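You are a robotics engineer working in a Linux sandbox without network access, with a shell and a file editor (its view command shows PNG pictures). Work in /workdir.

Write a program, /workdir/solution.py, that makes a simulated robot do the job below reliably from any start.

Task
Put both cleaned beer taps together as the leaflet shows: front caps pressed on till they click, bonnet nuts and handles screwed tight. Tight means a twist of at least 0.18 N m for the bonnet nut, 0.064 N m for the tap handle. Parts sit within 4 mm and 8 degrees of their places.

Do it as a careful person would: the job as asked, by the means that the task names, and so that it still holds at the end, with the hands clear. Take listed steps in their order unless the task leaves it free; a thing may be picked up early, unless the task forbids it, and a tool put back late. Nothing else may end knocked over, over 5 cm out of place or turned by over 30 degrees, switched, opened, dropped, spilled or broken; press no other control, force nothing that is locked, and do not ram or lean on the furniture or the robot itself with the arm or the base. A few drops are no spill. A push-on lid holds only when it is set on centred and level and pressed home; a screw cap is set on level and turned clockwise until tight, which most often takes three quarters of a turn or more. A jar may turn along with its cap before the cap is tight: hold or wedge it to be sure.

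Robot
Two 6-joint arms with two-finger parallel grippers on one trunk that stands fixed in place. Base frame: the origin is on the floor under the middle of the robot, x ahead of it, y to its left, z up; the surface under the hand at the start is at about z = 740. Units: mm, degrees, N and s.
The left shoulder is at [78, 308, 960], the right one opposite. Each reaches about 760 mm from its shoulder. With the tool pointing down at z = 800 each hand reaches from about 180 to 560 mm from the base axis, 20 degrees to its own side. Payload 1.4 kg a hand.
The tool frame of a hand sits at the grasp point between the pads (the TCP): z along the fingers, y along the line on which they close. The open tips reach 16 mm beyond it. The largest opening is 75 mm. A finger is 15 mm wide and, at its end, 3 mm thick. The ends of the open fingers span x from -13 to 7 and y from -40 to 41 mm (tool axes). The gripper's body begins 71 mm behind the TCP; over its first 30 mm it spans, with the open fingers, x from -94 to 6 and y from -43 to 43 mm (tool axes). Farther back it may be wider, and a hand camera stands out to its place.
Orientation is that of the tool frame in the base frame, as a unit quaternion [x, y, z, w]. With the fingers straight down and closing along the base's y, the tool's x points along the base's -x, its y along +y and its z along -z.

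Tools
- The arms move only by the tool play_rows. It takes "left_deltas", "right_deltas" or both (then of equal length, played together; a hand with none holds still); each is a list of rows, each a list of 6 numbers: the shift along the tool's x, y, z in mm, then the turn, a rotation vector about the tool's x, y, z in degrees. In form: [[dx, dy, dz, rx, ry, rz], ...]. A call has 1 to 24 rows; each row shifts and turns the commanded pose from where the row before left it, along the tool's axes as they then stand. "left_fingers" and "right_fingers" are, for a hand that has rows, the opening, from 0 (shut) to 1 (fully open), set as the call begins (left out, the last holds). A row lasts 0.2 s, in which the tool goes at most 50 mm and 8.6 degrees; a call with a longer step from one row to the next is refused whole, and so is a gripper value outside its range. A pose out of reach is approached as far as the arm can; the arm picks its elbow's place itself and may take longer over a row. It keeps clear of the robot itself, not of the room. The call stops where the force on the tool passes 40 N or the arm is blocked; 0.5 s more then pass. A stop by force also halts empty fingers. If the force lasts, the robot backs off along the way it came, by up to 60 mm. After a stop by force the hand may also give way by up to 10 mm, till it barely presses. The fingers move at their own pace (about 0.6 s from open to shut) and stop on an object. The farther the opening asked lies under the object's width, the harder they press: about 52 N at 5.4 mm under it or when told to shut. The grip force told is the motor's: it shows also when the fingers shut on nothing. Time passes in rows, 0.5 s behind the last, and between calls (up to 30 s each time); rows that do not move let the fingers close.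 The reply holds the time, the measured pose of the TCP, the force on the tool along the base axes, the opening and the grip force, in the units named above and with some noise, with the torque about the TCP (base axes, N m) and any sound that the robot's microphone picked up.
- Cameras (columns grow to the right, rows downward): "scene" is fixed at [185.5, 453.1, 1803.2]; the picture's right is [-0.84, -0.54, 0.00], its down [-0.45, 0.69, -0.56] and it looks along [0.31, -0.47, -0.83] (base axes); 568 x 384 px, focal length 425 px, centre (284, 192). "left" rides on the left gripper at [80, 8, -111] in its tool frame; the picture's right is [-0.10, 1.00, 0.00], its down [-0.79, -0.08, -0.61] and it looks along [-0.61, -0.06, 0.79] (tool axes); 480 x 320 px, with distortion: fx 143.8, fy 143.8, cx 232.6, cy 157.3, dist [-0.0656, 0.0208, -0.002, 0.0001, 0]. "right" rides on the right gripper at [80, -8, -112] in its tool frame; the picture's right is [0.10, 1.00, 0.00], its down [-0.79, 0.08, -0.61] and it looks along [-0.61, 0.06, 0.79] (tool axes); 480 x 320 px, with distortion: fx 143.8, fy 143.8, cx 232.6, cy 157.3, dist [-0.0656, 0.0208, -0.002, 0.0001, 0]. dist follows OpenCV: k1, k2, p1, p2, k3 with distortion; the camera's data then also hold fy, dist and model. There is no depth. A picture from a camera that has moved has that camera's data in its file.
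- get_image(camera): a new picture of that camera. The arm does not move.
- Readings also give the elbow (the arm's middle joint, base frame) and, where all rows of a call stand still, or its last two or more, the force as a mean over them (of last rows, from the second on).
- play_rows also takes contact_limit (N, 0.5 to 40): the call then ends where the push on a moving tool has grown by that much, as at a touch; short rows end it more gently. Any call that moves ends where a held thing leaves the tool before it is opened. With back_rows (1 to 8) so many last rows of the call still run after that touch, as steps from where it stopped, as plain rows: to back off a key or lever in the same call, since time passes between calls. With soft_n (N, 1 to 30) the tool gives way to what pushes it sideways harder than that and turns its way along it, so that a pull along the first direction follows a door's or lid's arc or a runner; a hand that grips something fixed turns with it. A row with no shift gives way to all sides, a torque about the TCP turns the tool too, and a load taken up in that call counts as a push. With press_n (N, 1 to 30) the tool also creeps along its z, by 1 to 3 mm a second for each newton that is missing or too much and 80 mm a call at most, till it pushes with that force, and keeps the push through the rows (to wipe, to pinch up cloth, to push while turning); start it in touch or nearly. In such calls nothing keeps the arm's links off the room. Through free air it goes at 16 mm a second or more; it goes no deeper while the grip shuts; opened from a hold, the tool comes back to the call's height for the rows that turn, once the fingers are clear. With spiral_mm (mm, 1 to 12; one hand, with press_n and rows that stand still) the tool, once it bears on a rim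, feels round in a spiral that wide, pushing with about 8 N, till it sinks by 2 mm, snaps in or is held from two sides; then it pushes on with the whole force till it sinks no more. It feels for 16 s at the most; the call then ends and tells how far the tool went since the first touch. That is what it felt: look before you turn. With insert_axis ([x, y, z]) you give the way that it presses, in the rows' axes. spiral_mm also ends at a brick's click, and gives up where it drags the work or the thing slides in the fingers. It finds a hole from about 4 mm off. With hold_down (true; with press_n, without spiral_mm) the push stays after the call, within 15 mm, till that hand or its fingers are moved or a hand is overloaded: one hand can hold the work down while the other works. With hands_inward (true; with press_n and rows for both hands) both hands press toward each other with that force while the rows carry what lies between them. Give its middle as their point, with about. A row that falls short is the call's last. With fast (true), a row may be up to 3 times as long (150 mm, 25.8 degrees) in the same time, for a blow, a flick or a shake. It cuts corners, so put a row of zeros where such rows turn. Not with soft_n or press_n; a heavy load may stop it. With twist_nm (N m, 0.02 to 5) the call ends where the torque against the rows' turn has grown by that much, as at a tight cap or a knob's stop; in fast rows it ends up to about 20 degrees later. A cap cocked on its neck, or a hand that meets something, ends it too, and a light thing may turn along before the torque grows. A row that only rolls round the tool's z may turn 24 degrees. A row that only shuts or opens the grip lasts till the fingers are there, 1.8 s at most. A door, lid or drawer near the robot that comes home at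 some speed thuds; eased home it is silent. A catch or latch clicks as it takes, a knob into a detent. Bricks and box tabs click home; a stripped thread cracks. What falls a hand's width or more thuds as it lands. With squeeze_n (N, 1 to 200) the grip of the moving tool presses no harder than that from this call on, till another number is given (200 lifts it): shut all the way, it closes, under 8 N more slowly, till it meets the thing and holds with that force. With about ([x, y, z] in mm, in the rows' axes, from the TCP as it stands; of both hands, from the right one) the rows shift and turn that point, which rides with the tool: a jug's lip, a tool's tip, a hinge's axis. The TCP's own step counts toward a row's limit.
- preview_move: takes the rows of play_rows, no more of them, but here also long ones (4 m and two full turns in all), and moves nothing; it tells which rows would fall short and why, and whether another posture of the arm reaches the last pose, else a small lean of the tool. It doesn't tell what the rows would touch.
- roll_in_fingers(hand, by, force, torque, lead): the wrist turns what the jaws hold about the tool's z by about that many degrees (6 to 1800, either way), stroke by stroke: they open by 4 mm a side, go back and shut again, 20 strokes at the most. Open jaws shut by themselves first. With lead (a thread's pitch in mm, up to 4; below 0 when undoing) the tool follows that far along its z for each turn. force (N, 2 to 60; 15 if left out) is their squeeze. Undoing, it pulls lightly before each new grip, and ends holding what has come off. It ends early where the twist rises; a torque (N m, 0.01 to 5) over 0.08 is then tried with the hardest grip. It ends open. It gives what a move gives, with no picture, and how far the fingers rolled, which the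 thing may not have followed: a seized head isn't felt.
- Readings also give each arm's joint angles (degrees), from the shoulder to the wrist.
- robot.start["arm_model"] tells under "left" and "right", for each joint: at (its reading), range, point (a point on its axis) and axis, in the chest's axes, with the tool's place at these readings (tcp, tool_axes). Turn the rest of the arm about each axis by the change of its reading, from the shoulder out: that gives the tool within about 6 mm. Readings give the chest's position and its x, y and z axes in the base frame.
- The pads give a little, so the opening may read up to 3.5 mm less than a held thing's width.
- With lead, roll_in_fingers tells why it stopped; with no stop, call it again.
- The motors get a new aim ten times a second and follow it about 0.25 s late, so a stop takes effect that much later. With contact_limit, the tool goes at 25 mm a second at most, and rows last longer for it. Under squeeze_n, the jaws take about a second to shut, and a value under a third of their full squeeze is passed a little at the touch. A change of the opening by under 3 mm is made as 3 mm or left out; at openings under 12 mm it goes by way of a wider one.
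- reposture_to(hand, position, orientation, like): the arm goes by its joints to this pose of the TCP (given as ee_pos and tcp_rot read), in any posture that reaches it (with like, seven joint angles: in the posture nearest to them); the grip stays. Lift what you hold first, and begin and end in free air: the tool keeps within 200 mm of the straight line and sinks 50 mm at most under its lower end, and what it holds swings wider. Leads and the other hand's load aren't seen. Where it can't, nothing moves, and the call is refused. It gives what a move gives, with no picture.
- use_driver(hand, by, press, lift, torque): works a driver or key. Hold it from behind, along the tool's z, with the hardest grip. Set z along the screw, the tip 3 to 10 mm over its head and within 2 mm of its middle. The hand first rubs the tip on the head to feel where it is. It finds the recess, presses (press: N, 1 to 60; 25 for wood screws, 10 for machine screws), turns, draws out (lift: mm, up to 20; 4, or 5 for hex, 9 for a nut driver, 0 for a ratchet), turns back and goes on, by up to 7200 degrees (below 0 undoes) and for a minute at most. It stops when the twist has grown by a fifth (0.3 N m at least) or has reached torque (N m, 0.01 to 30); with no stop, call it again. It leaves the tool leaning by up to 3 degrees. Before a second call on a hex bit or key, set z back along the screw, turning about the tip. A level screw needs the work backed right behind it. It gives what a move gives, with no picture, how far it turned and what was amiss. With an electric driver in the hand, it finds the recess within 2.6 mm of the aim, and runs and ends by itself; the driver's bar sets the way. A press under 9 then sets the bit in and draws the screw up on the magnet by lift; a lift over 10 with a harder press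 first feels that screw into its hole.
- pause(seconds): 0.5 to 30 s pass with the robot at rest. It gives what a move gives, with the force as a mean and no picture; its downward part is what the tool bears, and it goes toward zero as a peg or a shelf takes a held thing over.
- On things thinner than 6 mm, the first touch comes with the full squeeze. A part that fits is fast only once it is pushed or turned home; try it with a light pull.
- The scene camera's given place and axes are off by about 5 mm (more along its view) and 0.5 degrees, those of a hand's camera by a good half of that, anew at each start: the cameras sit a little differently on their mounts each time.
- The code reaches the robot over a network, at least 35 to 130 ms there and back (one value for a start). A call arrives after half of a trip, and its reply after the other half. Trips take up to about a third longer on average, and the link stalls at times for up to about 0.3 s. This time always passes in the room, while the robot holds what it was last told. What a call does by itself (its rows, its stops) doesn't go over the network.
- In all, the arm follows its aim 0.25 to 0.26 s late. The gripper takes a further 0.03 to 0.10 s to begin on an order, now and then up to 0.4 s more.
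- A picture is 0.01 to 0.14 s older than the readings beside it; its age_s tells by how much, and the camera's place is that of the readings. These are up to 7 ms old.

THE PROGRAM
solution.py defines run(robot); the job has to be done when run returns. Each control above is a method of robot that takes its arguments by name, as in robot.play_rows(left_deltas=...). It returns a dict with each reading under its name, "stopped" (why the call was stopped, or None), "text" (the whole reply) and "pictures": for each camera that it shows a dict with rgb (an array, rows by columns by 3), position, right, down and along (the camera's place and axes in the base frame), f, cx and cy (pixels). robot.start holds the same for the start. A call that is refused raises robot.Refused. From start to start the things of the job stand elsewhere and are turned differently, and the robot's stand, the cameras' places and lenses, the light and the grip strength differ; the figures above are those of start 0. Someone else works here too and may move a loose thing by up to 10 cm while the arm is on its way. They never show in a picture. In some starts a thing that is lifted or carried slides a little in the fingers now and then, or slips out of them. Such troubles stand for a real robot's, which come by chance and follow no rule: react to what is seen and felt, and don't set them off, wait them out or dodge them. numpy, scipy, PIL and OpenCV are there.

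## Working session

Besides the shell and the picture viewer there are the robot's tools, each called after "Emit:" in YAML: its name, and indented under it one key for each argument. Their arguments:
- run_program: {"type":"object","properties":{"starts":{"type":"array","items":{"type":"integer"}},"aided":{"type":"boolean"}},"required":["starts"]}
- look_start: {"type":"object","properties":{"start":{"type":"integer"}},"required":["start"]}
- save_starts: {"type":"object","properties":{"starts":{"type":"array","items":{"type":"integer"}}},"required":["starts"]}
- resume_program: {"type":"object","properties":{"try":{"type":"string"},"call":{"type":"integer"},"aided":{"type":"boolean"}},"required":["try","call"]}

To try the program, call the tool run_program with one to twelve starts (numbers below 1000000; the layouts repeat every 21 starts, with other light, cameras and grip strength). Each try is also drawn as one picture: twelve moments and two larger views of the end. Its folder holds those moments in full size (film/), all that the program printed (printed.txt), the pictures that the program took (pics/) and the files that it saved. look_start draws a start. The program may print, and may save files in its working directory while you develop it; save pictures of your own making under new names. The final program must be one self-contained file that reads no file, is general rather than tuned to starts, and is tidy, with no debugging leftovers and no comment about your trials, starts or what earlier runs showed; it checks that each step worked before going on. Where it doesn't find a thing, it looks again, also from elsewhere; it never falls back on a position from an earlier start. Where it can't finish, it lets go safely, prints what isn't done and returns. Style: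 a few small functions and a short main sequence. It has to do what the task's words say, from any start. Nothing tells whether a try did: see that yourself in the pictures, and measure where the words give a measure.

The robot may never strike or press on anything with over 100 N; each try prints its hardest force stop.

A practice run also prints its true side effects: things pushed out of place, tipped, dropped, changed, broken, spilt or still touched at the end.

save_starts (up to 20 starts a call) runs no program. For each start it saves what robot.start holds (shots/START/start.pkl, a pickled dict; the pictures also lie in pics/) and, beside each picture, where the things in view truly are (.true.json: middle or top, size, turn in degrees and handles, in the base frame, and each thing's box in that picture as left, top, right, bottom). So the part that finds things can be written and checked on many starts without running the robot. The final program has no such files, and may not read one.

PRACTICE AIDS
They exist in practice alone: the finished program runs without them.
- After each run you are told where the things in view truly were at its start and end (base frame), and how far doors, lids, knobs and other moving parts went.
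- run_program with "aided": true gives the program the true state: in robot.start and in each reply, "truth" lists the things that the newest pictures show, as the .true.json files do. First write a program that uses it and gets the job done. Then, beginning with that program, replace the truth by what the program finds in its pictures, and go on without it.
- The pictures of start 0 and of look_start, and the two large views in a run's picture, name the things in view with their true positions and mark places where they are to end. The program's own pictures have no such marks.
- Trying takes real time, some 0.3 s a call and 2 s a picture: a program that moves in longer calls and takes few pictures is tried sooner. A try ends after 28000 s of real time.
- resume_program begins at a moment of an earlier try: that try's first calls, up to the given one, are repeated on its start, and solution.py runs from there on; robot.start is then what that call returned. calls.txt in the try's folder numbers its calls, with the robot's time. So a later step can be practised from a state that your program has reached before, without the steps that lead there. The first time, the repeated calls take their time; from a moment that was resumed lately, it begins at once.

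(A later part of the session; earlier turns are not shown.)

```bash
cd /workdir; cat src/job.py
```

```text
# ---------------------------------------------------------------- the job

SEARCH = [(0, 0), (-1.5, 0), (1.5, 0), (0, 1), (0, -1), (-3, 0), (3, 0)]
FINGER_TIP = vec(-3.5, 0, 16)
THREADS = {NUT: (133, 4.4), HANDLE: (184, 5)}  # height at which it is turned, and how far it goes down


def grasp(arm, width, squeeze=200):
    arm.fingers(0, squeeze)
    if arm.width < 3 or abs(arm.width - width) > 4:
        raise Trouble("the fingers missed the part")


def let_go(arm):
    arm.rest()
    arm.fingers(arm.width + PLAY + 1)
    if arm.held:
        arm.held.pose = arm.pose @ arm.held.in_hand
        arm.held.in_hand = arm.held = None
    arm.note_exit(-arm.pose[:3, 2], 40)
    arm.withdraw()


def draw_out(bench, part):
    """Lays the shut fingers on a part that the jaws cannot get at, and draws it into the open."""
    arm, (start, over, on, end) = plan_drawing(bench, part)
    arm.withdraw()
    arm.fingers(0)
    bench.travel(arm, start)
    bench.look(arm)
    arm.note_exit(unit((start - over)[:3, 3]), 0)
    arm.line(nudged(over, step_to(over, start) * .2), 10)
    bench.look(arm)
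    arm.settle(over, 2, lean=2)
    for pose in (on, end):
        arm.line(shifted(pose, -Z * 6), 4)
    arm.line(start, 10)
    arm.exit, bench.stale = None, True


def pick(bench, part, plan):
    """Comes down on the part in stages, finding it anew at each, and takes it."""
    arm, grip, kind, pictures = plan.arm, plan.grip, part.kind, []
    part.sure, part.misses = False, part.misses + 1
    if arm is None:
        if part.place[2] < 40 and not part.in_holder:
            draw_out(bench, part)
        raise Trouble(f"the jaws could not get at the {kind.name}")
    part.pose, part.tried = plan.pose, np.vstack([part.tried, [(plan.pose @ grip.tool)[:3, :3]]])
    arm.withdraw()
    arm.fingers(grip.hold.width + grip.hold.play)
    bench.travel(arm, shifted(part.pose @ grip.tool, grip.away) @ BACK)
    arm.note_exit(unit(grip.away - arm.pose[:3, 2] * 30), 0)
    stages = [(distance, (2, 2, 4)) for distance in np.arange(norm(grip.away) - 5, 20, -35)]
    for distance, tolerance in stages + [(4, (1.5, 1.5, 3)), (0, (1.2, 1.2, .8))]:
        pictures.append(bench.look(arm, part))
        found = track(pictures, kind, plan.pose, np.eye(3) * 1.5, 1.5)
        last = track(pictures[-1:], kind, found.pose, np.eye(3) * .5, .5)
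        if last.seen > 25 and last.support < (.25 if kind is PISTON else .41) - .05 * part.misses or abs(found.step[2]) > 3 + part.misses:
            raise Trouble(f"the {kind.name} is not where it was")
        part.pose = found.pose
        goal = shifted(part.pose @ grip.tool, unit(grip.away) * distance)
        if distance:
            arm.line(goal, 14)
        arm.settle(goal, tolerance, lean=2 if distance else 1.2)
    grasp(arm, grip.hold.width)
    bench.look(arm, part)
    off = step_to(inv(grip.tool), inv(arm.pose) @ part.pose)
    part.in_hand = part.gripped = nudged(inv(grip.tool), off * (1, 0, 1, 0, 1, 0))  # the pads put the rest right
    part.misses, part.tried, arm.held = 0, part.tried[:0], part
    arm.note_exit(unit(grip.away + Z * 6), norm(grip.away))
    arm.withdraw()


def placing_held(bench, arm, target):
    return placing(bench, arm, arm.held, inv(arm.held.in_hand), arm.width - 3, target)


def put_down(bench, arm, spots):
    """Lays the held part on the best of the spots."""
    part, spot = arm.held, min(spots, key=lambda spot: spot[0] + placing_held(bench, arm, spot[1])[0])[1]
    cost, pose = placing_held(bench, arm, spot)
    if cost == np.inf:
        raise Trouble(f"no place for the {part.kind.name}")
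    bench.travel(arm, RAISE @ pose @ inv(part.in_hand))
    arm.note_exit(Z, 0)
    for height in (6, -1.5):
        bench.watch(arm)
        arm.line(frame(Z * height) @ pose @ inv(part.in_hand), 6)
    let_go(arm)
    part.pose = spot.pose


def lay_aside(bench, arm, side):
    put_down(bench, arm, free_spots(bench, arm.held, side))


def take_stock(bench):
    """Looks the bench over, more than once if parts are missing."""
    for _ in range(3):
        bench.survey()
        for part in [part for part in bench.parts if part.support < .42]:
            bench.inspect(part)
        if len(bench.parts) == len(STOCK):
            return


def make_room(bench):
    """Moves the parts that the built taps would hem in."""
    for arm in bench.arms.values():
        if arm.held:
            lay_aside(bench, arm, arm.side)
    if bench.stale:
        take_stock(bench)
    for part in cramped(bench):
        bench.inspect(part)
        if not part.sure:
            raise Trouble(f"the {part.kind.name} is not where it seemed to be")
        plan = best_plan(bench, part, part.pose, free_spots(bench, part, LEFT))
        pick(bench, part, plan)
        lay_aside(bench, plan.arm, LEFT)


def fetch(bench, seat):
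    """Gets a part for the seat into a hand, by way of the table if it lies badly; gives the arm."""
    for _ in range(5):
        arm = next((arm for arm in bench.arms.values() if arm.held), None)
        if arm is None:
            part = bench.choose(seat.kind, seat.side)
            plan = plan_fetch(bench, part, seat)
            pick(bench, part, plan)
            if plan.target is not seat:
                lay_aside(bench, plan.arm, seat.side)
                continue
            arm = plan.arm
        if arm.held.kind is seat.kind and not arm.held.misses and placing_held(bench, arm, seat)[0] < np.inf:
            return arm
        lay_aside(bench, arm, seat.side)
    raise Trouble(f"no good grip on the {seat.kind.name}")


def aim(bench, arm, goal, tip):
    """Steers the held part by sight until its tip is where it is in the goal pose."""
    part, tolerance = arm.held, .7 + .7 * abs(goal[:3, 2])
    for _ in range(3):
        bench.watch(arm)
        error = abs(step_to(goal @ frame(tip), part.pose @ frame(tip)))
        if (error < np.r_[tolerance * 1.3, 2.5, 2.5, 2.5]).all():
            return
        if error[:3].max() > 3.5:
            arm.line(goal @ inv(part.in_hand), 4)
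        arm.settle(goal @ inv(part.in_hand), tolerance, apply(part.in_hand, tip), 2)


def reached(arm, seat, depth):
    """Whether the held part's leading end is this deep in the seat's mouth."""
    end = local(seat.mouth, apply(arm.pose @ arm.held.in_hand, -Z * seat.face))
    return -end[2] > depth and norm(end[:2]) < 4.5


def feel_for_slot(bench, arm, seat, mouth):
    """Turns the lever to and fro on the piston until its flat foot sinks into the slot; gives the mouth, turned with it."""
    mouths, hand = mouth @ [spin(Z * angle) for angle in np.r_[15:90:15, 90:-91:-15]], seat.offer(inv(arm.held.in_hand), 7)
    for turned in mouths[awkward(bench, arm, mouths @ hand, arm.width, arm.held) < 40]:
        if reached(arm, seat, 4):
            break
        bench.look(arm)
        arm.line(turned @ hand, 14)
        mouth = turned
    return mouth


def insert(bench, arm, seat):
    """Feels the held part into its mouth and brings it to its depth; tells whether it went."""
    part, lever, rows = arm.held, seat.kind is LEVER, np.arange(1, 46)
    mouth, entry = placing_held(bench, arm, seat)[1], 7 if lever else min(seat.depth + 4, 13)

    def hand(*key):
        return mouth @ seat.offer(inv(part.in_hand), *key)

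    for n, (aside, across) in enumerate(SEARCH[:2] if lever else SEARCH):
        leaning = seat.aside + aside, across, seat.lean
        bench.travel(arm, hand(-seat.lift, *leaning))
        bench.watch(arm)
        arm.rest()
        arm.note_exit(mouth[:3, 2], 0)
        arm.line(hand(-6, *leaning), 8)
        aim(bench, arm, hand(-3.5, *leaning) @ part.in_hand, -Z * seat.face)
        keys = [(-3.5, *leaning), (0, *leaning), (7, aside, across, seat.lean), (entry, 0, 0, 0)]
        keys = between(keys, np.interp(rows, (0, 5, 31, 45), range(4)))
        keys[:, 2] += seat.sway * (-1) ** n * np.interp(rows, (3, 27, 39), (.4, 1, 0)) * np.sin(rows * np.pi / 6)
        arm.follow([hand(*key) for key in keys])
        if lever:
            mouth = feel_for_slot(bench, arm, seat, mouth)
        if reached(arm, seat, 3) and seat.depth > 7:
            arm.line(hand(seat.depth + 4 * (seat.kind is not PISTON)), 4)
        if reached(arm, seat, max(seat.depth - 4, 4.2 - n / 4)):
            return True
    return False


def press_cap(arm):
    """Presses harder and harder until the cap clicks and stays on; the soft wrist passes on a hard push only along the hand."""
    q, tip, along = arm.q, arm.held.in_hand[:3, 3], arm.pose[:3, 2]
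    arm.snapped, force = False, np.zeros(3)
    for push in range(3, 32, 4):
        last, force = force, 11 * X + push * along
        arm.play([q + arm.bearing(q, f, tip) for f in between([last, force], (.3, .7, 1, 1, 1))])
        if arm.snapped:
            arm.play([q + arm.bearing(q, f, tip) for f in np.linspace(force, 0, 6)])
            arm.rest()
            arm.fingers(CAP.width + 4)
            if arm.snapped:
                return
            grasp(arm, CAP.width)
    raise Trouble("the front cap does not click")


def check(bench, arm, part, pose):
    """Makes sure by a picture, and by more from elsewhere if in doubt, that the part sits in this pose."""
    part.pose, part.fitted, pictures = pose, False, []
    for view in [None] + NEAR_VIEWS:
        if view is None or bench.glance(arm, part.place, 130 + part.kind.half, *view):
            pictures.append(bench.look(arm, part))
            match = Match(pictures, part.kind.shape, pose, np.diag(np.r_[.5 + 3.5 * abs(pose[:3, 2] * Z), 1, 1, .01]))
            if match.support > .25 and (-2.8 if part.kind in BADGES else -9) < match.step[2] < 2.8:
                part.fitted = True
                return
    if match.support > .25:
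        part.pose, part.sure = match.pose, match.step[2] > 0
    elif part in bench.parts:
        bench.forget(part)
    raise Trouble(f"the {part.kind.name} does not sit at its place")


def put_on(bench, seat):
    arm = fetch(bench, seat)
    part = seat.part = arm.held
    part.misses += 1  # so that a failure is followed by a new grip
    if not insert(bench, arm, seat):
        raise Trouble(f"the {part.kind.name} does not go on")
    if seat.kind is CAP:
        press_cap(arm)
    let_go(arm)
    if seat.kind is not PISTON:
        check(bench, arm, part, seat.pose())


def push_home(bench, seat):
    """Pushes the piston to its stop with the shut fingers."""
    def finger(x):
        return tool((x, seat.side * TAP_Y, BORE_Z - 10), 0, 40) @ frame(-FINGER_TIP)

    arm = min(bench.arms.values(), key=lambda arm: awkward(bench, arm, np.array([finger(-85), finger(-42)]), 0, seat.part).sum())
    bench.travel(arm, finger(-88))
    bench.look(arm)
    arm.fingers(0)
    arm.note_exit(-X, 0)
    arm.settle(finger(-75), (3, 1, 2))
    for x in (-50, -22):
        bench.look(arm)
        arm.line(finger(x), 4)
    end = apply(arm.pose, FINGER_TIP)[0]
    arm.withdraw()
    if abs(end + 39) > 3.5:
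        raise Trouble("the piston is not at its stop")
    seat.part.pose, seat.part.fitted = seat.pose(27), True


def screw(bench, seat):
    """Turns the part stroke by stroke until the twist stays well above that of free turning."""
    part, (height, drop) = seat.part, THREADS[seat.kind]
    arm, poses = plan_strokes(bench, part, vec(*seat.mouth[:2, 3], height))
    arm.fingers(part.kind.width + WIDE)
    bench.travel(arm, poses[0] @ BACK)
    bench.look(arm)
    arm.note_exit(-arm.pose[:3, 2], 0)
    arm.line(poses[0], 12)
    bench.look(arm)
    pieces, twists, high = np.split(poses[1:], len(poses) // 3), [], 0
    for n in range(100):
        if n % len(pieces) == 0:
            if n:
                arm.fingers(part.kind.width + WIDE)
                arm.follow(poses[::-1])
            arm.settle(poses[0], 2, lean=3)
            arm.rest()
            grasp(arm, part.kind.width, 28)
        arm.follow(pieces[n % len(pieces)], relax=False)
        twists.append(arm.reply[arm.name + "_wrist_torque"][2])
        free = np.median(twists[n % len(pieces):-1:len(pieces)] or [.2])
        high = (high + 1) * (twists[-1] > min(free + .2, .4))
        if high == 2:
            let_go(arm)
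            return check(bench, arm, part, seat.pose(drop))
    raise Trouble(f"the {part.kind.name} does not get tight")


def clear_hand(bench, arm):
    if arm.held:
        lay_aside(bench, arm, arm.side)
    bench.route(arm, arm.aside)


def recover(bench):
    """Gets the hands out of tight places after a trouble, and gives up a part that has slipped out."""
    for arm in bench.arms.values():
        arm.rest()
        if arm.held:
            arm.fingers(0)
        if arm.held and arm.width < 3:
            bench.forget(arm.held)
            arm.held, bench.stale = None, True
        if arm.exit and not arm.held:
            arm.fingers(arm.width + PLAY)
        arm.withdraw()


def attempt(bench, action, *target):
    """Tries a step several times; tells whether it worked."""
    for _ in range(9):
        try:
            action(bench, *target)
            return True
        except (Trouble, ValueError) as trouble:
            print("Trouble:", trouble)
            with contextlib.suppress(Trouble):
                recover(bench)
    return False


def leaflet():
    """The steps in their order: the left tap, the right tap, the badges."""
    tap = [(PISTON, push_home), (CAP,), (LEVER,), (WASHER,), (NUT, screw), (COLLAR,), (HANDLE, screw)]
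    parts = [(Seat(kind, side), after) for side in (LEFT, RIGHT) for kind, *after in tap]
    parts += [(Seat(BEER, LEFT), []), (Seat(WATER, RIGHT), [])]
    return [(action, seat) for seat, after in parts for action in (put_on, *after)]


def run(robot):
    bench, steps = Bench(robot), leaflet()
    attempt(bench, make_room)
    while steps and attempt(bench, *steps[0]):
        steps.pop(0)
    if steps:
        print("Not done:", ", ".join(dict.fromkeys(seat.name for _, seat in steps)))
    for arm in sorted(bench.arms.values(), key=lambda arm: not arm.held):
        attempt(bench, clear_hand, arm)
```

```bash
cd /workdir; cat src/base.py src/arm.py src/move.py
```

```text
"""Puts the two beer taps together as the leaflet shows.

The hand cameras find the station and the parts by their edges, and keep the arms' true poses known. Each part is
taken, steered to its seat by sight, felt into it, pressed or screwed home, and checked before the next step.
"""
import collections
import contextlib
import copy
import functools
import itertools

import cv2
import numpy as np
from scipy.linalg import block_diag
from scipy.ndimage import gaussian_filter1d
from scipy.spatial import ConvexHull
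from scipy.spatial.distance import cdist
from scipy.spatial.transform import Rotation

# ---------------------------------------------------------------- geometry

X, Y, Z = np.eye(3)
RANDOM = np.random.default_rng(0)


def vec(*v):
    return np.array(v, float)


def norm(v):
    return np.sqrt(np.einsum("...i,...i", v, v))


def unit(v):
    return v / np.maximum(norm(v), 1e-12)[..., None]


def heading(v):
    return np.degrees(np.arctan2(v[1], v[0]))


def turn(rotvec):
    """Rotation matrix of a rotation vector in degrees."""
    return cv2.Rodrigues(np.radians(np.asarray(rotvec, float)))[0]


def turn_of(R):
    return Rotation.from_matrix(R).as_rotvec(degrees=True)


def frame(p=(0, 0, 0), R=np.eye(3)):
    T = np.eye(4)
    T[:3, :3], T[:3, 3] = R, p
    return T


def spin(rotvec):
    return frame(R=turn(rotvec))


inv = np.linalg.inv


def apply(T, points):
    return np.asarray(points, float) @ T[:3, :3].T + T[:3, 3]


def local(T, points):
    """The points in the frame T."""
    return (points - T[:3, 3]) @ T[:3, :3]


def shifted(T, by):
    T = T.copy()
    T[..., :3, 3] += by
    return T


def nudged(T, step, pivot=None):
    """T turned by step[3:] about the pivot (else its own origin) and shifted by step[:3], along the outer axes."""
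    pivot = T[:3, 3] if pivot is None else pivot
    R = turn(step[3:])
    return frame(pivot + R @ (T[:3, 3] - pivot) + step[:3], R @ T[:3, :3])


def step_to(A, B):
    """The step for which nudged(A, step) is B."""
    return np.r_[B[:3, 3] - A[:3, 3], turn_of(B[:3, :3] @ A[:3, :3].T)]


def pace(poses, speed):
    """Places on a way through the poses (1.5 is midway between the second and third), at most speed apart, eased."""
    steps = [step_to(A, B) for A, B in zip(poses, poses[1:])]
    ends = np.cumsum([0] + [max(norm(s[:3]), norm(s[3:]) * 5.5, .01) for s in steps])
    eased = np.sin(np.linspace(-np.pi / 2, np.pi / 2, int(ends[-1] / speed * 1.5) + 3)[1:]) / 2 + .5
    return np.interp(eased * ends[-1], ends, range(len(ends)))


def between(keys, places):
    return np.transpose([np.interp(places, range(len(keys)), column) for column in np.transpose(keys)])


def tool(p, yaw=0, pitch=0):
    """Tool pose whose z leans by pitch from straight down toward the heading yaw."""
    return frame(p, turn(Z * yaw) @ turn(-Y * pitch) @ np.diag([-1., 1, -1]))


# ---------------------------------------------------------------- the arms

JOINTS = [0, 1, 3, 4, 5, 6]
TRUNK = np.array([(174, 442, 869), (124, 364, 1500)])  # how far the robot's beam and shoulders reach ahead, aside and up
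BULK = np.array([(86, 0, -120, 17), (-44, 0, -120, 32)] + [(x, way * y, z, radius) for way in (1, -1)
                for x, y, z, radius in ((0, 39, 10, 7), (-2, 48, -55, 12), (-82, 48, -57, 12))])  # the hand's outermost balls


class Trouble(Exception):
    """A step did not go as planned."""


def wrapped(angle):
    return (angle + 180) % 360 - 180


class Chain:
    """Kinematics of one arm as its motors see it, in the robot's base frame."""

    def __init__(self, start, name):
        model = start["arm_model"][name]
        chest = frame(start["chest position"], np.transpose(start["chest axes"]))
        self.at = np.array(model["at"])[JOINTS]
        self.limits = np.array(model["range"])[JOINTS].T
        self.points = apply(chest, model["point"])[JOINTS]
        self.axes = unit(np.array(model["axis"])[JOINTS] @ chest[:3, :3].T)
        self.tcp = chest @ frame(model["tcp"], Rotation.from_matrix(np.transpose(model["tool_axes"])).as_matrix())

    def links(self, q):
        """Tool pose, and the joints' points and axes."""
        T, points, axes = np.eye(4), [], []
        for point, axis, angle in zip(self.points, self.axes, q - self.at):
            points.append(apply(T, point))
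            axes.append(T[:3, :3] @ axis)
            R = turn(axis * angle)
            T = T @ frame(point - R @ point, R)
        return T @ self.tcp, np.array(points), np.array(axes)

    def pose(self, q):
        return self.links(q)[0]

    def jacobian(self, q, at=(0, 0, 0)):
        T, points, axes = self.links(q)
        return np.vstack([np.radians(np.cross(axes, apply(T, at) - points)).T, axes.T])

    def load(self, q):
        """Torque of the arm's own weight on each joint, N m."""
        T, p, axes = self.links(q)
        centres = np.array([p[0], (p[1] + p[2]) / 2, (p[2] + p[3]) / 2, (p[3] + p[4]) / 2, p[5], apply(T, (-42, 0, -100))])
        weights = np.triu(np.ones((6, 6))) * vec(0, 1.47, .98, .47, .4, .7) * 9.81e-3
        levers = weights @ centres - weights.sum(1)[:, None] * p
        return levers[:, 0] * axes[:, 1] - levers[:, 1] * axes[:, 0]

    def solve(self, T):
        """Joint angles for one or many tool poses, and the degrees left to the nearest limit."""
        p, axes = self.points, self.axes
        wrist = p[5] + axes[5] * (axes[5] @ (p[4] - p[5]))

        def in_plane(T):
            """The wrist's place and axes in the arm's upright plane, as complex numbers."""
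            M = T @ inv(self.tcp)
            w, roll = M[..., :3, :3] @ wrist + M[..., :3, 3] - p[0], M[..., :3, :3] @ axes[5]
            out = unit(w * (1, 1, 0))
            flat = lambda v: (v * out).sum(-1) + 1j * v[..., 2]
            pitch = flat(roll) / abs(flat(roll))
            swing = np.einsum("...i,...ij->...j", out * pitch.imag[..., None] - Z * pitch.real[..., None], M[..., :3, :3])
            return (flat, flat(w), pitch, np.arctan2(out[..., 1], out[..., 0]) * np.sign(axes[0, 2]),
                    -np.arcsin((roll * np.cross(Z, out)).sum(-1).clip(-1, 1)),
                    -np.arctan2(np.cross(axes[4], swing) @ axes[5], swing @ axes[4]))

        flat, w0, pitch0, *angles0 = in_plane(self.tcp)
        _, w, pitch, *angles = in_plane(T)
        upper, fore = flat(p[2] - p[1]), flat(p[3] - p[2])
        reach = w - (w0 - flat(p[3] - p[0])) * pitch / pitch0 - flat(p[1] - p[0])
        bend = np.arccos(np.clip((abs(reach) ** 2 - abs(upper) ** 2 - abs(fore) ** 2) / (2 * abs(upper * fore)), -1, 1))
        elbow = bend + np.angle(fore / upper)
        shoulder = -np.angle(reach / (upper + fore * np.exp(-1j * elbow)))
        base, swing, roll = (a - a0 for a, a0 in zip(angles, angles0))
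        q = wrapped(self.at + np.degrees(np.stack([base, shoulder, elbow, -np.angle(pitch / pitch0) - shoulder - elbow, swing, roll], -1)))
        return q, np.minimum(np.minimum(q - self.limits[0], self.limits[1] - q).min(-1), (np.degrees(bend) - 12) / 2)


class Calibration:
    """Kalman filter for where the tool and its camera truly are in the station's frame."""

    BASE, ZERO, BEND, MOUNT, WANDER = (slice(i, i + 6) for i in range(0, 30, 6))
    SPREAD = np.r_[15, 15, 5, .7, .7, 1.5, 1.5, 1.5, 1.5, 2.5, 2, 2, 0, .15, .25, .6, .4, .3,
                   2.5, 2, 3, .35, .35, .35, .8, .8, .8, .2, .2, .2]

    def __init__(self, chain, station, mount):
        self.chain, self.base, self.nominal_mount = chain, inv(station), mount
        self.x, self.P = np.zeros(30), np.diag(self.SPREAD ** 2)
        self.last, self.limits = chain.at, chain.limits.copy()
        self.limits[0, 2] = 8 + chain.solve(shifted(chain.tcp, X * 999))[0][2]  # the elbow stays a little bent

    def tool(self, q, x=None):
        x = self.x if x is None else x
        T = self.chain.pose(q + x[self.ZERO] + x[self.BEND] * self.chain.load(q))
        return nudged(self.base @ nudged(T, x[self.BASE], self.chain.points[0]), x[self.WANDER])

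    def mount(self, x=None):
        return nudged(self.nominal_mount, (self.x if x is None else x)[self.MOUNT])

    @property
    def station(self):
        """The station's pose in the robot's frame."""
        return inv(self.base @ nudged(np.eye(4), self.x[self.BASE], self.chain.points[0]))

    def room(self, T):
        """How far the hand is from the robot itself in each pose."""
        T = self.station @ T
        x, y, z = np.moveaxis(T[..., :3, :3] @ BULK[:, :3].T + T[..., :3, 3:], -2, 0)
        gaps = np.minimum(*(np.max([x - ahead, abs(y) - aside, z - up], 0) for ahead, aside, up in TRUNK))
        return (gaps - BULK[:, 3]).min(-1)

    def rough(self, T):
        """Joint angles for many poses at once, and their margins to the joints' ends and to the robot itself."""
        q, margin = self.chain.solve(self.station @ T)
        return q - self.x[self.ZERO], np.minimum(margin - 3, self.room(T) / 2 + 1)

    def solve(self, T, within=2):
        """Joint angles that bring the tool this near to the pose, in mm and degrees."""
        q = self.rough(T)[0]
        for _ in range(3):
            aim = self.chain.pose(q)
            q = np.clip(q + self.chain.solve(aim @ inv(self.tool(q)) @ T)[0] - self.chain.solve(aim)[0], *self.limits)
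        if abs(step_to(self.tool(q), T)).max() > within:
            raise Trouble("a pose is out of reach")
        return q

    def travel(self, q):
        """What the model leaves unexplained is forgotten as the arm moves on."""
        keep = np.ones(30)
        keep[self.WANDER] = .9 * np.exp(-norm(q - self.last) / 30)
        self.x, self.last = self.x * keep, q
        self.P = self.P * np.outer(keep, keep) + np.diag(self.SPREAD ** 2 * (1 - keep ** 2))

    @staticmethod
    def sight(picture, shape, camera, x, P):
        """The match of the shape in the picture, and the filter's state after it."""
        picture.pose = camera(x)
        H = np.array([step_to(picture.pose, camera(x + .01 * e)) * 100 for e in np.eye(30)]).T
        S = H @ P @ H.T
        match = Match([picture], shape, np.eye(4), np.linalg.cholesky(S) * 1.3, picture.eye)
        gain, after = P @ H.T @ inv(S), inv(inv(S) + match.information)
        return match, x + gain @ step_to(picture.pose, inv(match.pose) @ picture.pose), P - gain @ (S - after) @ gain.T

    def learn(self, picture, shape, camera, searches=0):
        """Learns from a shape in whose frame the camera stands at camera(x); searches more widely if it fits badly."""
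        best = self.sight(picture, shape, camera, self.x, self.P)
        doubt, good = np.r_[self.SPREAD[self.BASE] * .7, np.zeros(24)], max(.54, best[0].support + .07)
        for _ in range(searches):
            if best[0].support < .54 and best[0].seen > 200:
                other = self.sight(picture, shape, camera, RANDOM.normal(self.x, doubt), self.P + np.diag(doubt ** 2))
                best = other if other[0].support > good else best
        self.support = best[0].support
        if self.support > .4:
            _, self.x, self.P = best
        return self.support > .4


class Arm:
    """Moves one arm to true poses in the station's frame, in spite of the friction in its soft joints."""

    SAG = vec(0, .15, .35, -.15, 0, 0)
    KNEE = vec(.13, .1, .16, .2, .08, .14)
    GAIN = vec(.92, .95, .98, .86, .73, .89)
    SCATTER = vec(.07, .13, .17, .12, .07, .07)
    STIFFNESS = np.radians(vec(80, 80, 80, 10, 10, 10))

    def __init__(self, robot, side, station):
        self.robot, self.side, self.name = robot, side, "left" if side == LEFT else "right"
        self.chain = Chain(robot.start, self.name)
        self.read(robot.start)
        self.command, self.calls = self.chain.pose(self.q), np.inf
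        self.held, self.exit, self.snapped = None, None, False
        picture = Picture(robot.start["pictures"][self.name])
        self.model = Calibration(self.chain, station, inv(self.chain.pose(self.q)) @ picture.pose)
        self.model.learn(picture, gripper_edges(side), self.model.mount)

    def read(self, reply):
        told = frame(reply[self.name + "_ee_pos"], Rotation.from_quat(reply[self.name + "_tcp_rot"]).as_matrix())
        q = np.array(reply[self.name + "_joint angles"])[JOINTS]
        J = self.chain.jacobian(q)
        self.q = q + np.linalg.solve(J.T @ J + np.eye(6), J.T @ step_to(self.chain.pose(q), told))
        self.reply, self.width = reply, reply[self.name + "_gripper_width"]

    @property
    def pose(self):
        return self.model.tool(self.q)

    @property
    def shoulder(self):
        return apply(self.model.base, self.chain.points[0])

    @property
    def aside(self):
        """A pose out of the way, toward the table's near corner on the arm's own side."""
        shoulder, corner = self.chain.points[0], apply(self.model.station, (-280, self.side * 510, 0))
        yaw = self.side * np.clip(self.side * heading(corner - shoulder), 30, 90)
        return self.model.base @ tool(shoulder + turn(Z * yaw) @ vec(290, 0, 75), yaw, 25)

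    def balls(self, poses, opening, load=None):
        """For each tool pose, balls that cover the hand, its load, and the motor that swings round at the wrist."""
        balls, roll = hand_balls(self.side, round(opening)), np.radians(self.model.rough(poses)[0][:, 5])
        if load:
            balls = np.vstack([balls, np.c_[apply(load.in_hand, load.kind.balls[:, :3]), load.kind.balls[:, 3]]])
        motor = vec(-44, 0, -166, 35) - 65 * np.c_[np.cos(roll), self.side * np.sin(roll)] @ np.eye(2, 4)
        return np.hstack([np.tile(balls, (len(poses), 1, 1)), motor[:, None]])

    def picture(self, screens):
        """A new picture, placed by the station's edges in it; the calibration learns from it."""
        picture, model = Picture(self.robot.get_image(camera=self.name)["pictures"][self.name]), self.model
        model.travel(self.q)
        picture.screens = screens + [(gripper(round(self.width)), self.pose, 2)]
        picture.placed = model.learn(picture, STATION, lambda x: model.tool(self.q, x) @ model.mount(x), searches=4)
        picture.pose = self.pose @ model.mount()
        picture.screens = [(gripper(round(self.width)), self.pose, 1)]
        return picture

    def friction(self, q):
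        """How far each joint's aim has to lead before the joint moves."""
        _, points, axes = self.chain.links(q)
        out = (points[2:4] - points[1]) @ np.cross(axes[1], Z)
        return vec(.42, np.clip(.51 + .00176 * out.sum(), .6, 1.8), .98, .98, .75, .78)

    def call(self, control, **arguments):
        try:
            self.read(getattr(self.robot, control)(**arguments))
        except self.robot.Refused as refusal:
            raise Trouble(refusal)
        snap, pop = map(self.reply["text"].rfind, ("snap", "pop"))
        self.snapped = self.snapped if snap == pop else snap > pop
        return self.reply["stopped"]

    def reposture(self, q):
        """Goes by the joints; after this the commanded pose is known exactly."""
        T = self.chain.pose(np.clip(q - self.SAG, *self.chain.limits))
        self.call("reposture_to", hand=self.name, position=T[:3, 3].tolist(), like=np.insert(q, 2, 0).tolist(),
                  orientation=Rotation.from_matrix(T[:3, :3]).as_quat().tolist())
        self.command, self.calls = T, 0

    def rest(self):
        """Takes all strain off the joints."""
        self.reposture(self.q)

    def rows(self, rows, **options):
        stopped = self.call("play_rows", **{self.name + "_deltas": rows}, **options)
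        self.calls += 1
        if stopped or "out of reach" in self.reply["text"]:
            self.command = self.chain.pose(self.q)
            self.rest()
            raise Trouble(stopped or "the arm fell short")

    def play(self, aims):
        rows = []
        for q in aims:
            step = step_to(self.command, self.chain.pose(np.clip(q - self.SAG, *self.chain.limits)))
            n = int(max(norm(step[:3]) / 48, norm(step[3:]) / 8.4)) + 1
            for _ in range(n):
                rows.append((step.reshape(2, 3) / n @ self.command[:3, :3]).ravel().tolist())
                self.command = nudged(self.command, step / n)
        for i in range(0, len(rows), 24):
            self.rows(rows[i:i + 24])

    def fingers(self, opening, squeeze=200):
        self.rows([[0] * 6], squeeze_n=squeeze, **{self.name + "_fingers": min(opening / 75, 1)})

    def run(self, path, relax=True):
        """One set of joint angles for each row; every joint's aim leads by its friction."""
        if relax and self.calls > 12:
            self.rest()
        lead, aims = np.zeros(6), []
        for a, b in zip([self.q, *path], path):
            lead = np.clip(lead + (b - a) / .15, -1, 1)
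            aims.append(b + lead * self.friction(b))
        self.play(aims + [aims[-1]] + [path[-1]] * relax)

    def follow(self, poses, relax=True, within=2):
        self.run([self.model.solve(T, within) for T in poses], relax)

    def line(self, goal, speed, within=2):
        start = self.pose
        self.follow([nudged(start, step_to(start, goal) * t) for t in pace([start, goal], speed)], within=within)

    def note_exit(self, direction, distance):
        """Notes how the hand is to leave the tight place it is in or goes into."""
        self.exit = direction, direction @ self.pose[:3, 3] + distance

    def withdraw(self):
        if self.exit:
            (direction, level), self.exit = self.exit, None
            self.line(shifted(self.pose, direction * max(level - direction @ self.pose[:3, 3], 0)), 12, within=99)

    def bearing(self, q, force, at):
        """How far each joint's aim has to lead for the tool's point `at` to press with this force."""
        return np.degrees(force @ self.model.base[:3, :3] @ self.chain.jacobian(q, at)[:3]) / 1000 / self.STIFFNESS

    def pulse(self, dq, extra=0):
        """A small step of some joints while the others stick."""
        beyond = self.KNEE * np.log(np.expm1(np.clip(abs(dq) / self.GAIN / self.KNEE, .01, 200)))
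        aim = self.q + np.sign(dq) * (self.friction(self.q) + beyond + extra)
        self.play([aim, aim, self.q + dq * .8])

    def best_step(self, error, tolerance, at):
        """Joint step with the least expected error; joints that would only add scatter stay still."""
        J = np.array([step_to(self.pose @ frame(at), self.model.tool(self.q + .1 * e) @ frame(at)) * 10 for e in np.eye(6)]).T
        A, b = J / tolerance[:, None], error / tolerance
        gain = (A ** 2).sum(0)
        best = (b @ b, np.zeros(6))
        for used in map(np.array, list(itertools.product((False, True), repeat=6))[1:]):
            dq, B = np.zeros(6), A[:, used]
            dq[used] = np.linalg.solve(B.T @ B + np.diag(.04 * gain[used]), B.T @ b)
            cost = ((b - A @ dq) ** 2).sum() + gain[used] @ (self.SCATTER ** 2 + .04 * dq ** 2)[used]
            best = min(best, (cost, dq), key=lambda c: c[0])
        return best[1]

    def settle(self, goal, tolerance, at=PAD, lean=1.2):
        """Pulses until the tool's point `at` is within the tolerance along each axis."""
        tolerance, extra = np.r_[np.broadcast_to(tolerance, 3), [lean] * 3], np.zeros((2, 6))
        for _ in range(8):
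            error = step_to(self.pose @ frame(at), goal @ frame(at))
            dq = self.best_step(error, tolerance, at) * (abs(error) > tolerance).any()
            if not dq.any():
                return
            before, way = self.q, (dq > 0).astype(int)
            self.pulse(dq, extra[way, range(6)])
            extra[way, range(6)] += np.clip(.6 * (dq - self.q + before) * np.sign(dq), -.3, .3)
            extra = extra.clip(-.9, .9)
```

```bash
cd /workdir; cat src/bench.py src/plan.py
```

```text
# ---------------------------------------------------------------- what stands where, and ways past it

PLAY, WIDE = 11, 14  # by how much the jaws open wider than a part, to take it and to swing round it
VIEWS = np.array([(yaw, pitch) for yaw in range(-130, 131, 10) for pitch in range(-20, 71, 10)])
SURVEY = [(-140, 400, 345, 0, 30), (-170, 420, 260, 0, 10), (40, 420, 260, 0, 20), (-70, 300, 210, 0, 20), (60, 200, 260, 0, 20),
          (110, 110, 290, -45, 50), (-150, 110, 260, 0, 10)]  # x and y of the point, distance, yaw and pitch
NEAR_VIEWS = [(-35, 45, .27), (0, 20, 0), (35, 45, .27)]


class Bench:
    """The two arms and the parts that are known."""

    def __init__(self, robot):
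        station = find_station(Picture(robot.start["pictures"]["scene"]))
        self.robot, self.arms = robot, {side: Arm(robot, side, station) for side in (LEFT, RIGHT)}
        self.parts = [Part(kind, pose) for kind, pose in HOLDERS]
        self.walls, self.surveys, self.stale, self.doubted = np.maximum(150 - GRID[..., 0], 0), 0, True, []

    def find_anew(self):
        """Starts over with the station's place, from a new picture of the scene."""
        station = find_station(Picture(self.robot.get_image(camera="scene")["pictures"]["scene"]))
        for arm in self.arms.values():
            arm.model = Calibration(arm.chain, station, arm.model.mount())

    def wall_gaps(self, points):
        """The distance of each point from the leaflet, which leans back from its foot."""
        height, last = points[:, 2], np.subtract(self.walls.shape, 1)
        under, foot = (self.walls[tuple(np.int32((p - GRID[0, 0])[:, :2] / CELL).clip(0, last).T)]
                       for p in (points, points - np.outer(height, X) / 2))
        return np.max([under, foot - height / 6, height - 270], 0)

    def gaps(self, poses, balls, but=None, most=24):
        """The gap between each ball and anything else, for each pose of the balls' frame."""
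        points = (balls[..., :3] @ poses[:, :3, :3].transpose(0, 2, 1) + poses[:, None, :3, 3]).reshape(-1, 3)
        reach = most + balls[..., 3].max(initial=0)
        gaps = np.min([points[:, 2], STATION.gaps(points, reach), self.wall_gaps(points)], 0)
        for part in self.parts:
            if part.in_hand is None and part is not but:
                gaps = np.minimum(gaps, part.kind.shape.gaps(local(part.pose, points), reach))
        return (gaps.reshape(-1, balls.shape[-2]) - balls[..., 3]).clip(None, most)

    def clearance(self, arm, poses):
        """How far the hand is from everything, also with empty jaws half shut."""
        widths = [arm.width] + [arm.width / 3] * (arm.width > 65 and not arm.held)
        gaps = [self.gaps(poses, arm.balls(poses, width, arm.held)).min(1) for width in widths]
        return np.min(gaps + [arm.model.room(poses) + 15], 0)

    def route(self, arm, goal):
        """Goes to the goal by the shortest way that keeps well clear."""
        arm.withdraw()
        start = arm.pose

        def stops(pose, q):
            poses = [shifted(pose, vec(-back, 0, up)) for back in (0, 50, 110) for up in (0, 40, 90, 160)]
            keys = arm.model.rough(np.array(poses + [pose @ frame(-Z * 50)]))[0]
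            keys = (keys[1:] - keys[0] + q).clip(*arm.model.limits + [[5], [-5]])
            return [(pose, q)] + [(arm.model.tool(key), key) for key in keys]

        leaving, coming = stops(start, arm.q), stops(goal, arm.model.solve(goal))
        ends, best = self.clearance(arm, np.array([start, goal])), (-np.inf,)
        ways = [tuple(zip(leaving[0], a, b, coming[0])) for a in leaving for b in coming]
        for way, keys in sorted(ways, key=lambda way: norm(np.diff(np.array(way[0])[:, :3, 3], axis=0)).sum()):
            poses = np.array([arm.model.tool(q) for q in between(keys, pace(way, 18))])
            gaps, away = self.clearance(arm, poses), cdist(poses[:, :3, 3], [start[:3, 3], goal[:3, 3]])
            spare = (gaps - np.minimum((ends - 1.5 + away / 8).min(1), 20)).min()
            if spare > 0:
                return arm.run(between(keys, pace(way, 40)))
            if spare > best[0] and gaps.min() > min(*ends, 4) - 2:
                best = spare, way, keys
        if len(best) == 1:
            raise Trouble("no clear way")
        arm.run(between(best[2], pace(best[1], 15)))

    def travel(self, arm, goal):
        """Takes one arm to the goal; the other stands aside first."""
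        other = self.arms[-arm.side]
        if norm((other.pose - other.aside)[:3, 3]) > 60:
            self.route(other, other.aside)
        self.route(arm, goal)

    def look(self, arm, *at):
        """A picture in which all but the given parts count as screens."""
        if arm.held:
            arm.held.pose = arm.pose @ arm.held.in_hand
        picture = arm.picture([(part.kind.shape, part.pose, 1.5) for part in self.parts])
        picture.screens += [(STATION, np.eye(4), -1), (BEAM, inv(arm.model.station), 12)]
        picture.screens += [(part.kind.shape, part.pose, 0) for part in self.parts if part not in at]
        return picture

    def glance(self, arm, point, distance, yaw, pitch, slant=.14):
        """Turns the hand's camera on the point, from as near to this yaw and pitch as it can; tells whether it could."""
        poses = np.array([tool((0, 0, 0), *view) for view in VIEWS])
        poses[:, :3, 3] = point - poses[:, :3, :3] @ (arm.model.mount()[:3, 3] + distance * unit(vec(-slant, 0, 1)))
        margin = arm.model.rough(poses)[1]
        cost = norm((VIEWS - (heading(point - arm.shoulder) + yaw, pitch)) * (.6, 1)) + 60 / margin.clip(1)
        hidden = STATION.hides(point + Z * 8, (poses @ arm.model.mount())[:, :3, 3], -1) & (0 < point[2] < 40)
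        usable = (margin > 2) & (self.clearance(arm, poses) > 16) & ~hidden
        for pose in poses[usable][np.argsort(cost[usable])[:3]]:
            with contextlib.suppress(Trouble):
                self.travel(arm, pose)
                return True
        return False

    def nearest(self, point, side=0):
        """The arm nearest to the point; that of the given side, unless it is much farther."""
        return min(self.arms.values(), key=lambda arm: norm(point - arm.shoulder) - 100 * (arm.side == side))

    def survey(self):
        """Looks over the bench with both hands for the loose parts, from other places each time."""
        loose, pictures = [part for part in self.parts if not part.fitted], []
        views = [(vec(x, side * y, 0), distance, side * yaw, pitch) for side in self.arms for x, y, distance, yaw, pitch in SURVEY]
        for side, arm in self.arms.items():
            arm.withdraw()
            arm.fingers(75)
            own = [view for view in views if self.nearest(view[0], np.sign(view[0][1])) is arm]
            for point, distance, yaw, pitch in [(vec(-60, side * 200, 0), 400, 0, 30)] + own:
                dx, dy, swing = RANDOM.normal(size=3) * 20 * min(self.surveys, 2)
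                if self.glance(arm, point + (dx, dy, 0), distance, yaw + swing, pitch):
                    pictures.append(self.look(arm, *loose))
        pictures = [picture for picture in pictures if picture.placed]
        if len(pictures) < 4:
            self.find_anew()
            raise Trouble("the station is not in sight")
        self.walls, self.parts = find_parts(pictures, [part for part in self.parts if part.fitted], self.doubted)
        self.surveys, self.stale = self.surveys + 1, False

    def forget(self, part):
        """Gives up a part that is not where it was; if it was clearly there, the bench has changed."""
        self.parts.remove(part)
        self.stale |= part.support > .4

    def inspect(self, part):
        """Makes sure of a lying part's kind and pose from near by."""
        arm = self.nearest(part.place)
        if arm.width < 70:
            arm.withdraw()
            arm.fingers(75)
        pictures = [self.look(arm, part) for view in NEAR_VIEWS
                    if any(self.glance(arm, part.place, far + part.kind.half, *view) for far in (120, 170, 220, 280))]
        found = identify(pictures, part.kind, part.pose) if pictures or part.misses else part
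        if found.support < .36 or any(found.overlaps(other) for other in self.parts if other.sure and other is not part):
            self.doubted.append(part)
            return self.forget(part)
        part.kind, part.pose, part.support, part.sure = found.kind, found.pose, found.support, True

    def choose(self, kind, side):
        """A loose part of this kind, best one from this side."""
        for _ in range(8):
            likely = [part for part in self.parts if not part.fitted and part.kind in ((kind,) if part.sure else kind.like)]
            if self.stale or not likely:
                self.survey()
                continue
            part = min(likely, key=lambda part: (part.kind is not kind, 200 * part.misses - side * part.place[1]))
            if not part.sure:
                self.inspect(part)
            if part.sure and part.kind is kind:
                return part
        raise Trouble(f"no {kind.name} found")

    def watch(self, arm):
        """Finds how the held part sits in the fingers, also if it has slid."""
        part = arm.held
        if arm.width < 3:
            raise Trouble(f"the {part.kind.name} has slipped out")
        picture, pose = self.look(arm, part), arm.pose @ part.gripped
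        firm, slid = (track([picture], part.kind, pose, arm.pose[:3, :3] * (give, .5, give), .7, apply(arm.pose, PAD)) for give in (.7, 4))
        if slid.support > .4 and slid.score > firm.score + 7:
            firm, part.gripped = slid, inv(arm.pose) @ slid.pose
        part.pose = firm.pose if firm.support > .25 else pose
        part.in_hand = inv(arm.pose) @ part.pose
        return firm


# ---------------------------------------------------------------- planning grips

SPINS = np.array([spin(Z * angle) for angle in range(0, 360, 10)])
LEANS = np.array([tool((0, 0, 0), 0, angle) for angle in range(-180, 180, 5)])
SIDES, SQUARE = SPINS[::18], SPINS[::9]
ENDS = spin(X * 90) @ SIDES
RIM = np.array([spin(X * angle) @ side for angle in range(-70, 71, 10) for side in SIDES])
ASKEW = np.array([spin(Z * angle) @ spin(X * tilt) for angle in range(0, 360, 5) for tilt in range(-21, 22, 7)])
RAKES = np.array([tool((0, 0, 0), yaw, pitch) @ spin(Z * roll)
                  for yaw in range(-100, 101, 10) for pitch in range(30, 66, 5) for roll in range(0, 360, 30)])
SKEW = np.array([turned @ spin(X * tilt) for turned in SPINS for tilt in (-55, -35, 35, 55)])
SPOTS = np.array([(x, y, 0) for y in (0, 60, -60, 120, -120) for x in (-160, -205)], float)
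RAISE, BACK = frame(Z * 30), frame(-Z * 30)

# A way to hold a part: how the jaws may lie on it, where along its z, how far apart, how much higher at the most,
# at what further cost, and by how much wider they open.
Hold = collections.namedtuple("Hold", "turns along width highest cost play", defaults=(5, 0, PLAY))
MAKESHIFT = 25  # the cost of a hold that only serves to get a part out of a corner
Grip = collections.namedtuple("Grip", "cost tool hold away")  # the tool's pose in the part's frame; the way in and out
Plan = collections.namedtuple("Plan", "cost arm pose grip target")
HOLDS = {PISTON: [Hold(SQUARE, 10, 11, 8), Hold(SIDES, 25, 7, 7, 6), Hold(SQUARE, -15, 11, 8, 12), Hold(ENDS, 0, 68, 9, 20, 7)],
         LEVER: [Hold(SPINS, 22, 8, 7), Hold(SPINS, 8, 8, 7, 8), Hold(SPINS, -11, 16, 6, 16), Hold(SKEW, -11, 16, 6, MAKESHIFT)],
         HANDLE: [Hold(SPINS, along, width, 5, cost) for along, width, cost in ((-20, 20, 0), (-33, 18, 3), (0, 22, 3), (25, 25, 12))],
         **{badge: [Hold(RIM, DISC[2], badge.width, 9)] for badge in BADGES},
         CAP: [Hold(SPINS, 5, CAP.width, 9)],
         NUT: [Hold(SPINS, 2, NUT.width)],
         **{ring: [Hold(SPINS, 3, ring.width), Hold(ENDS, 0, 12, 13, 10), Hold(ASKEW, 3, ring.width, 6, MAKESHIFT, 6)]
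            for ring in RINGS}}


def finger_tips(opening):
    return np.array([(x, y * opening / 2 + thick, 16, 0) for x in (7, -3.5) for y in (1, -1) for thick in (0, y * 3)])


class Seat:
    """Where a part goes on. Its leading end (face from its middle) comes from lift above the mouth,
    meets the rim leaning and a little aside, sways across it, and straightens as it goes depth in."""

    def __init__(self, kind, side):
        y = side * TAP_Y
        spigot, stem = frame((SPIGOT_X, y, BORE_Z)) @ AHEAD, frame((.5, y, 164))
        self.mouth, self.face, self.lift, self.lean, self.aside, self.sway, self.depth = {
            PISTON: (spigot, 26, 22, 10, -3.7, 5, 24),
            CAP: (spigot, 10, 22, -4, -1, 0, 6),
            LEVER: (frame((0, y, 105)), 34, 36, 0, 0, 0, 9),
            WASHER: (stem, 6, 20, -8, -2.5, 0, 39),
            NUT: (stem, -7, 40, -8, -2.5, 0, 23.6),
            COLLAR: (stem, 6, 20, -8, -2.5, 0, 24),
            HANDLE: (stem, 47, 20, -8, -2.5, 0, 6),
            **dict.fromkeys(BADGES, (frame((SLOT_X, side * SLOT_Y, BAR_TOP)), 35.5, 22, 8, -2.2, 0, 16))}[kind]
        self.kind, self.side, self.part = kind, side, None
        self.name = f"{'left' if side == LEFT else 'right'} {kind.name}"

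    def pose(self, deeper=0):
        return self.mouth @ frame(Z * (self.face - self.depth - deeper))

    def offer(self, grip, depth, aside=0, across=0, lean=0):
        """The tool's pose in the mouth's frame; aside is the way in which the hand slides off when it is blocked."""
        slide = unit(grip[:3, 2] * (1, 1, 0))
        axis = np.cross(Z, slide)
        return frame(slide * aside + axis * across - Z * depth, turn(axis * lean)) @ frame(Z * self.face) @ grip

    def ways(self, grip):
        """For each way to turn the part about its axis: the mouth's pose, and poses that the tool has to pass."""
        mouths = self.mouth @ (SIDES if self.kind in KEYED else SPINS)
        if self.kind is CAP and grip[2, 2] > -.52:  # the hand has to point along the push that clicks it on
            mouths = mouths[:0]
        keys = [self.offer(grip, depth, self.aside, 0, self.lean) for depth in (-self.lift, 0)] + [self.offer(grip, self.depth)]
        return mouths, mouths[:, None] @ keys


class Spot:
    """A pose in which a part can lie on the table; it may be let go short of that by a tilt about the jaws' line."""

    def __init__(self, kind, pose, tilt=0):
        self.kind, self.pose, self.tilt = kind, pose, tilt

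    def ways(self, grip):
        poses = self.pose @ (SPINS if self.kind.round else SIDES) @ spin(grip[:3, 1] * self.tilt)
        tips = apply(grip, finger_tips(self.kind.width + PLAY)[:, :3])
        poses[:, 2, 3] = -np.minimum((poses[:, 2, :3] @ self.kind.corners.T).min(1), (poses[:, 2, :3] @ tips.T).min(1) - 2)
        poses = poses[poses[:, 2, 3] < self.pose[2, 3] + 10]
        return poses, np.stack([RAISE @ poses @ grip, poses @ grip], 1)


def awkward(bench, arm, poses, opening, part):
    """How awkward each tool pose is for the arm; endless where it is out of reach or touches something but the part."""
    q, margin = arm.model.rough(poses)
    balls, room = arm.balls(poses[margin > 1], opening), np.zeros(margin.shape)
    room[margin > 1] = (bench.gaps(poses[margin > 1], balls, part, 16) / (1 + .06 * norm(balls[..., :3] - PAD))).min(1)
    pitch, roll = np.degrees(np.arccos(-poses[..., 2, 2].clip(-1, 1))), np.degrees(np.arcsin(poses[..., 2, 1].clip(-1, 1)))
    cost = (15 / margin.clip(1) + 1.5 / room.clip(.01) + ((pitch - 45) / 20) ** 2 + (roll / 20) ** 2
            + ((q[..., 4] - 90) / 60) ** 2 + (q[..., 5] / 90) ** 2 + (8 * poses[..., 0, 2].clip(None, 0)) ** 2)
    return np.where(room > .05, cost, np.inf)


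def grips(bench, arm, part, pose, hold):
    """The ways to take the part in this pose with this hold, the best first; after a miss, others get their turn."""
    poses, opening = pose @ frame(Z * hold.along) @ hold.turns[:, None] @ LEANS @ frame(-PAD), hold.width + hold.play
    poses = poses[poses[..., 2, 2] < -.3]
    poses, least = poses[arm.model.rough(poses)[1] > 1], (hold.play - 5) / (4 + part.misses)
    rise = sum(bench.gaps(shifted(poses, Z * up), finger_tips(opening), part, 2).min(1) < least for up in range(hold.highest + 1))
    poses, rise = shifted(poses, Z * rise[:, None])[rise <= hold.highest], rise[rise <= hold.highest]
    cost = awkward(bench, arm, poses, opening, part) * .6 + rise / 3 + hold.cost
    cost += 4 * ((poses[:, None, :3, :3] * part.tried).sum((2, 3)) > 2.7).sum(1)
    poses, cost, ways, found = poses[cost < 100], cost[cost < 100], [], {}
    exits = [(Z, 30, 0), (-poses[:, :3, 2], 30, 3), (unit(Z + Y * arm.side), 135, 9)]
    for away, length, further in exits[:1] if part.in_holder or part.place[2] > 90 else exits:
        way = [shifted(poses, away * distance) for distance in range(length, 0, -35)]
        costs = cost + awkward(bench, arm, np.array(way + [way[0] @ BACK]), opening, part).mean(0) * .4 + further
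        ways += [Grip(c, inv(pose) @ T, hold, (out - T)[:3, 3]) for c, T, out in zip(costs, poses, way[0]) if c < 100]
    for grip in sorted(ways, key=lambda grip: grip.cost):
        look = grip.tool[:3, :3] if part.kind in KEYED and part.in_holder else grip.tool[2, :3]
        found.setdefault(tuple(look.round(1).flat), grip)
    return list(found.values())[:60]


def placing(bench, arm, part, grip, width, target):
    """The cost of the best way to bring the part to a seat or spot with this grip, and the target's pose for it."""
    poses, keys = target.ways(grip)
    cost = awkward(bench, arm, keys, width + 8, part).mean(1)
    return (cost.min(), poses[cost.argmin()]) if len(cost) else (np.inf, None)


def best_plan(bench, part, pose, targets):
    """The best plan to bring the part from this pose to one of the targets, each given with a further cost."""
    best = Plan(np.inf, None, None, None, None)
    alike = [pose, pose @ spin(X * 180)][:1 + (part.kind in RINGS)]
    holds = [hold for hold in HOLDS[part.kind] if hold.cost < MAKESHIFT or isinstance(targets[0][1], Spot)]
    for hold, arm, pose in itertools.product(holds, bench.arms.values(), alike):
        for grip, (further, target) in itertools.product(grips(bench, arm, part, pose, hold) if hold.cost < best.cost else [], targets):
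            if grip.cost + further + 1 < best.cost:
                cost = grip.cost + further + placing(bench, arm, part, grip.tool, hold.width, target)[0]
                best = min(best, Plan(cost, arm, pose, grip, target), key=lambda plan: plan.cost)
    return best


def free_spots(bench, part, side):
    """Spots on the free table, each with the cost of going on from there to the part's seat on this side."""
    kind, seat, spots = part.kind, Seat(part.kind, side), []
    room = cdist(SPOTS, [other.place for other in bench.parts if other is not part] + [Z * 999]).min(1).clip(0, 110)
    room = np.minimum(room, apply(bench.arms[side].model.station, SPOTS)[:, 0] - TRUNK[0, 0])
    for place, rest in itertools.product(SPOTS[np.argsort(-room, kind="stable")[[0, 2]]], rests(kind, 45)):
        pose = resting(kind, rest, place)
        far = 60 + 10 * rest[0, 2] + 30 * max(-rest[2, 2], 0)
        cost = 6 + min(best_plan(bench, Part(kind, pose), pose, [(0, seat)]).cost, far) + 4 * (abs(rest[2, 2]) < .2)
        spots += [(cost + abs(tilt) / 4, Spot(kind, pose, tilt)) for tilt in (0, -22, 22)]
    return sorted(spots, key=lambda spot: spot[0])


def plan_fetch(bench, part, seat):
    """The plan to take the part straight to its seat, or else to a spot from which that is easier."""
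    direct = best_plan(bench, part, part.pose, [(0, seat)])
    if direct.cost < 22:
        return direct
    return min(direct, best_plan(bench, part, part.pose, free_spots(bench, part, seat.side)), key=lambda plan: plan.cost)


def cramped(bench):
    """The lying parts that are hard to take, or will be once the taps are built."""
    built = copy.copy(bench)
    built.parts = bench.parts + [Part(kind, Seat(kind, side).pose()) for kind in (CAP, NUT, HANDLE) for side in (LEFT, RIGHT)]

    def cost(bench, part):
        return min([grip.cost for arm in bench.arms.values() for grip in grips(bench, arm, part, part.pose, HOLDS[part.kind][0])] + [99])

    return [part for part in bench.parts if part.kind in RINGS + CUPS and cost(built, part) > min(cost(bench, part) + 8, 16)]


def plan_drawing(bench, part):
    """The arm and the tool poses (start, over the part, on it, end) with which shut fingers best draw it into the open."""
    back, tips = -unit(RAKES[:, :3, 2] * (1, 1, 0)), RAKES[:, :3, :3] @ finger_tips(0)[:, :3].T
    top = vec(*part.place[:2], apply(part.pose, part.kind.corners)[:, 2].max())
    touch = shifted(RAKES, top - back * 7 - np.c_[tips[:, :2].mean(2), tips[:, 2].min(1)])
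    ways = np.stack([shifted(touch, back * out + Z * up) for out, up in ((90, 35), (0, 6), (0, 0), (90, 0))], 1)
    hemmed = -STATION.gaps(top + back * 90 + Z * 80, 100).clip(0, 100) / 3
    costs = {arm: awkward(bench, arm, ways, 0, part).mean(1) + hemmed for arm in bench.arms.values()}
    arm = min(costs, key=lambda arm: costs[arm].min())
    if costs[arm].min() == np.inf:
        raise Trouble(f"no way to get at the {part.kind.name}")
    return arm, ways[costs[arm].argmin()]


def plan_strokes(bench, part, point):
    """The arm and the tool poses, 7.5 degrees apart, of the best stroke to turn the part clockwise."""
    best = (np.inf, None, None)
    for arm, pitch in itertools.product(bench.arms.values(), (35, 45, 55)):
        poses = np.array([tool(point, yaw, pitch) @ frame(-PAD) for yaw in np.arange(105, -106, -7.5)])
        cost = np.maximum(*(awkward(bench, arm, poses @ back, part.kind.width + WIDE, part) for back in (np.eye(4), BACK)))
        for count in (13, 10, 7):
            for i in range(len(poses) - count + 1):
                best = min(best, (cost[i:i + count].max() + 80 / count, arm, poses[i:i + count]), key=lambda plan: plan[0])
    if best[1] is None:
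        raise Trouble("no room to turn it")
    return best[1:]
```

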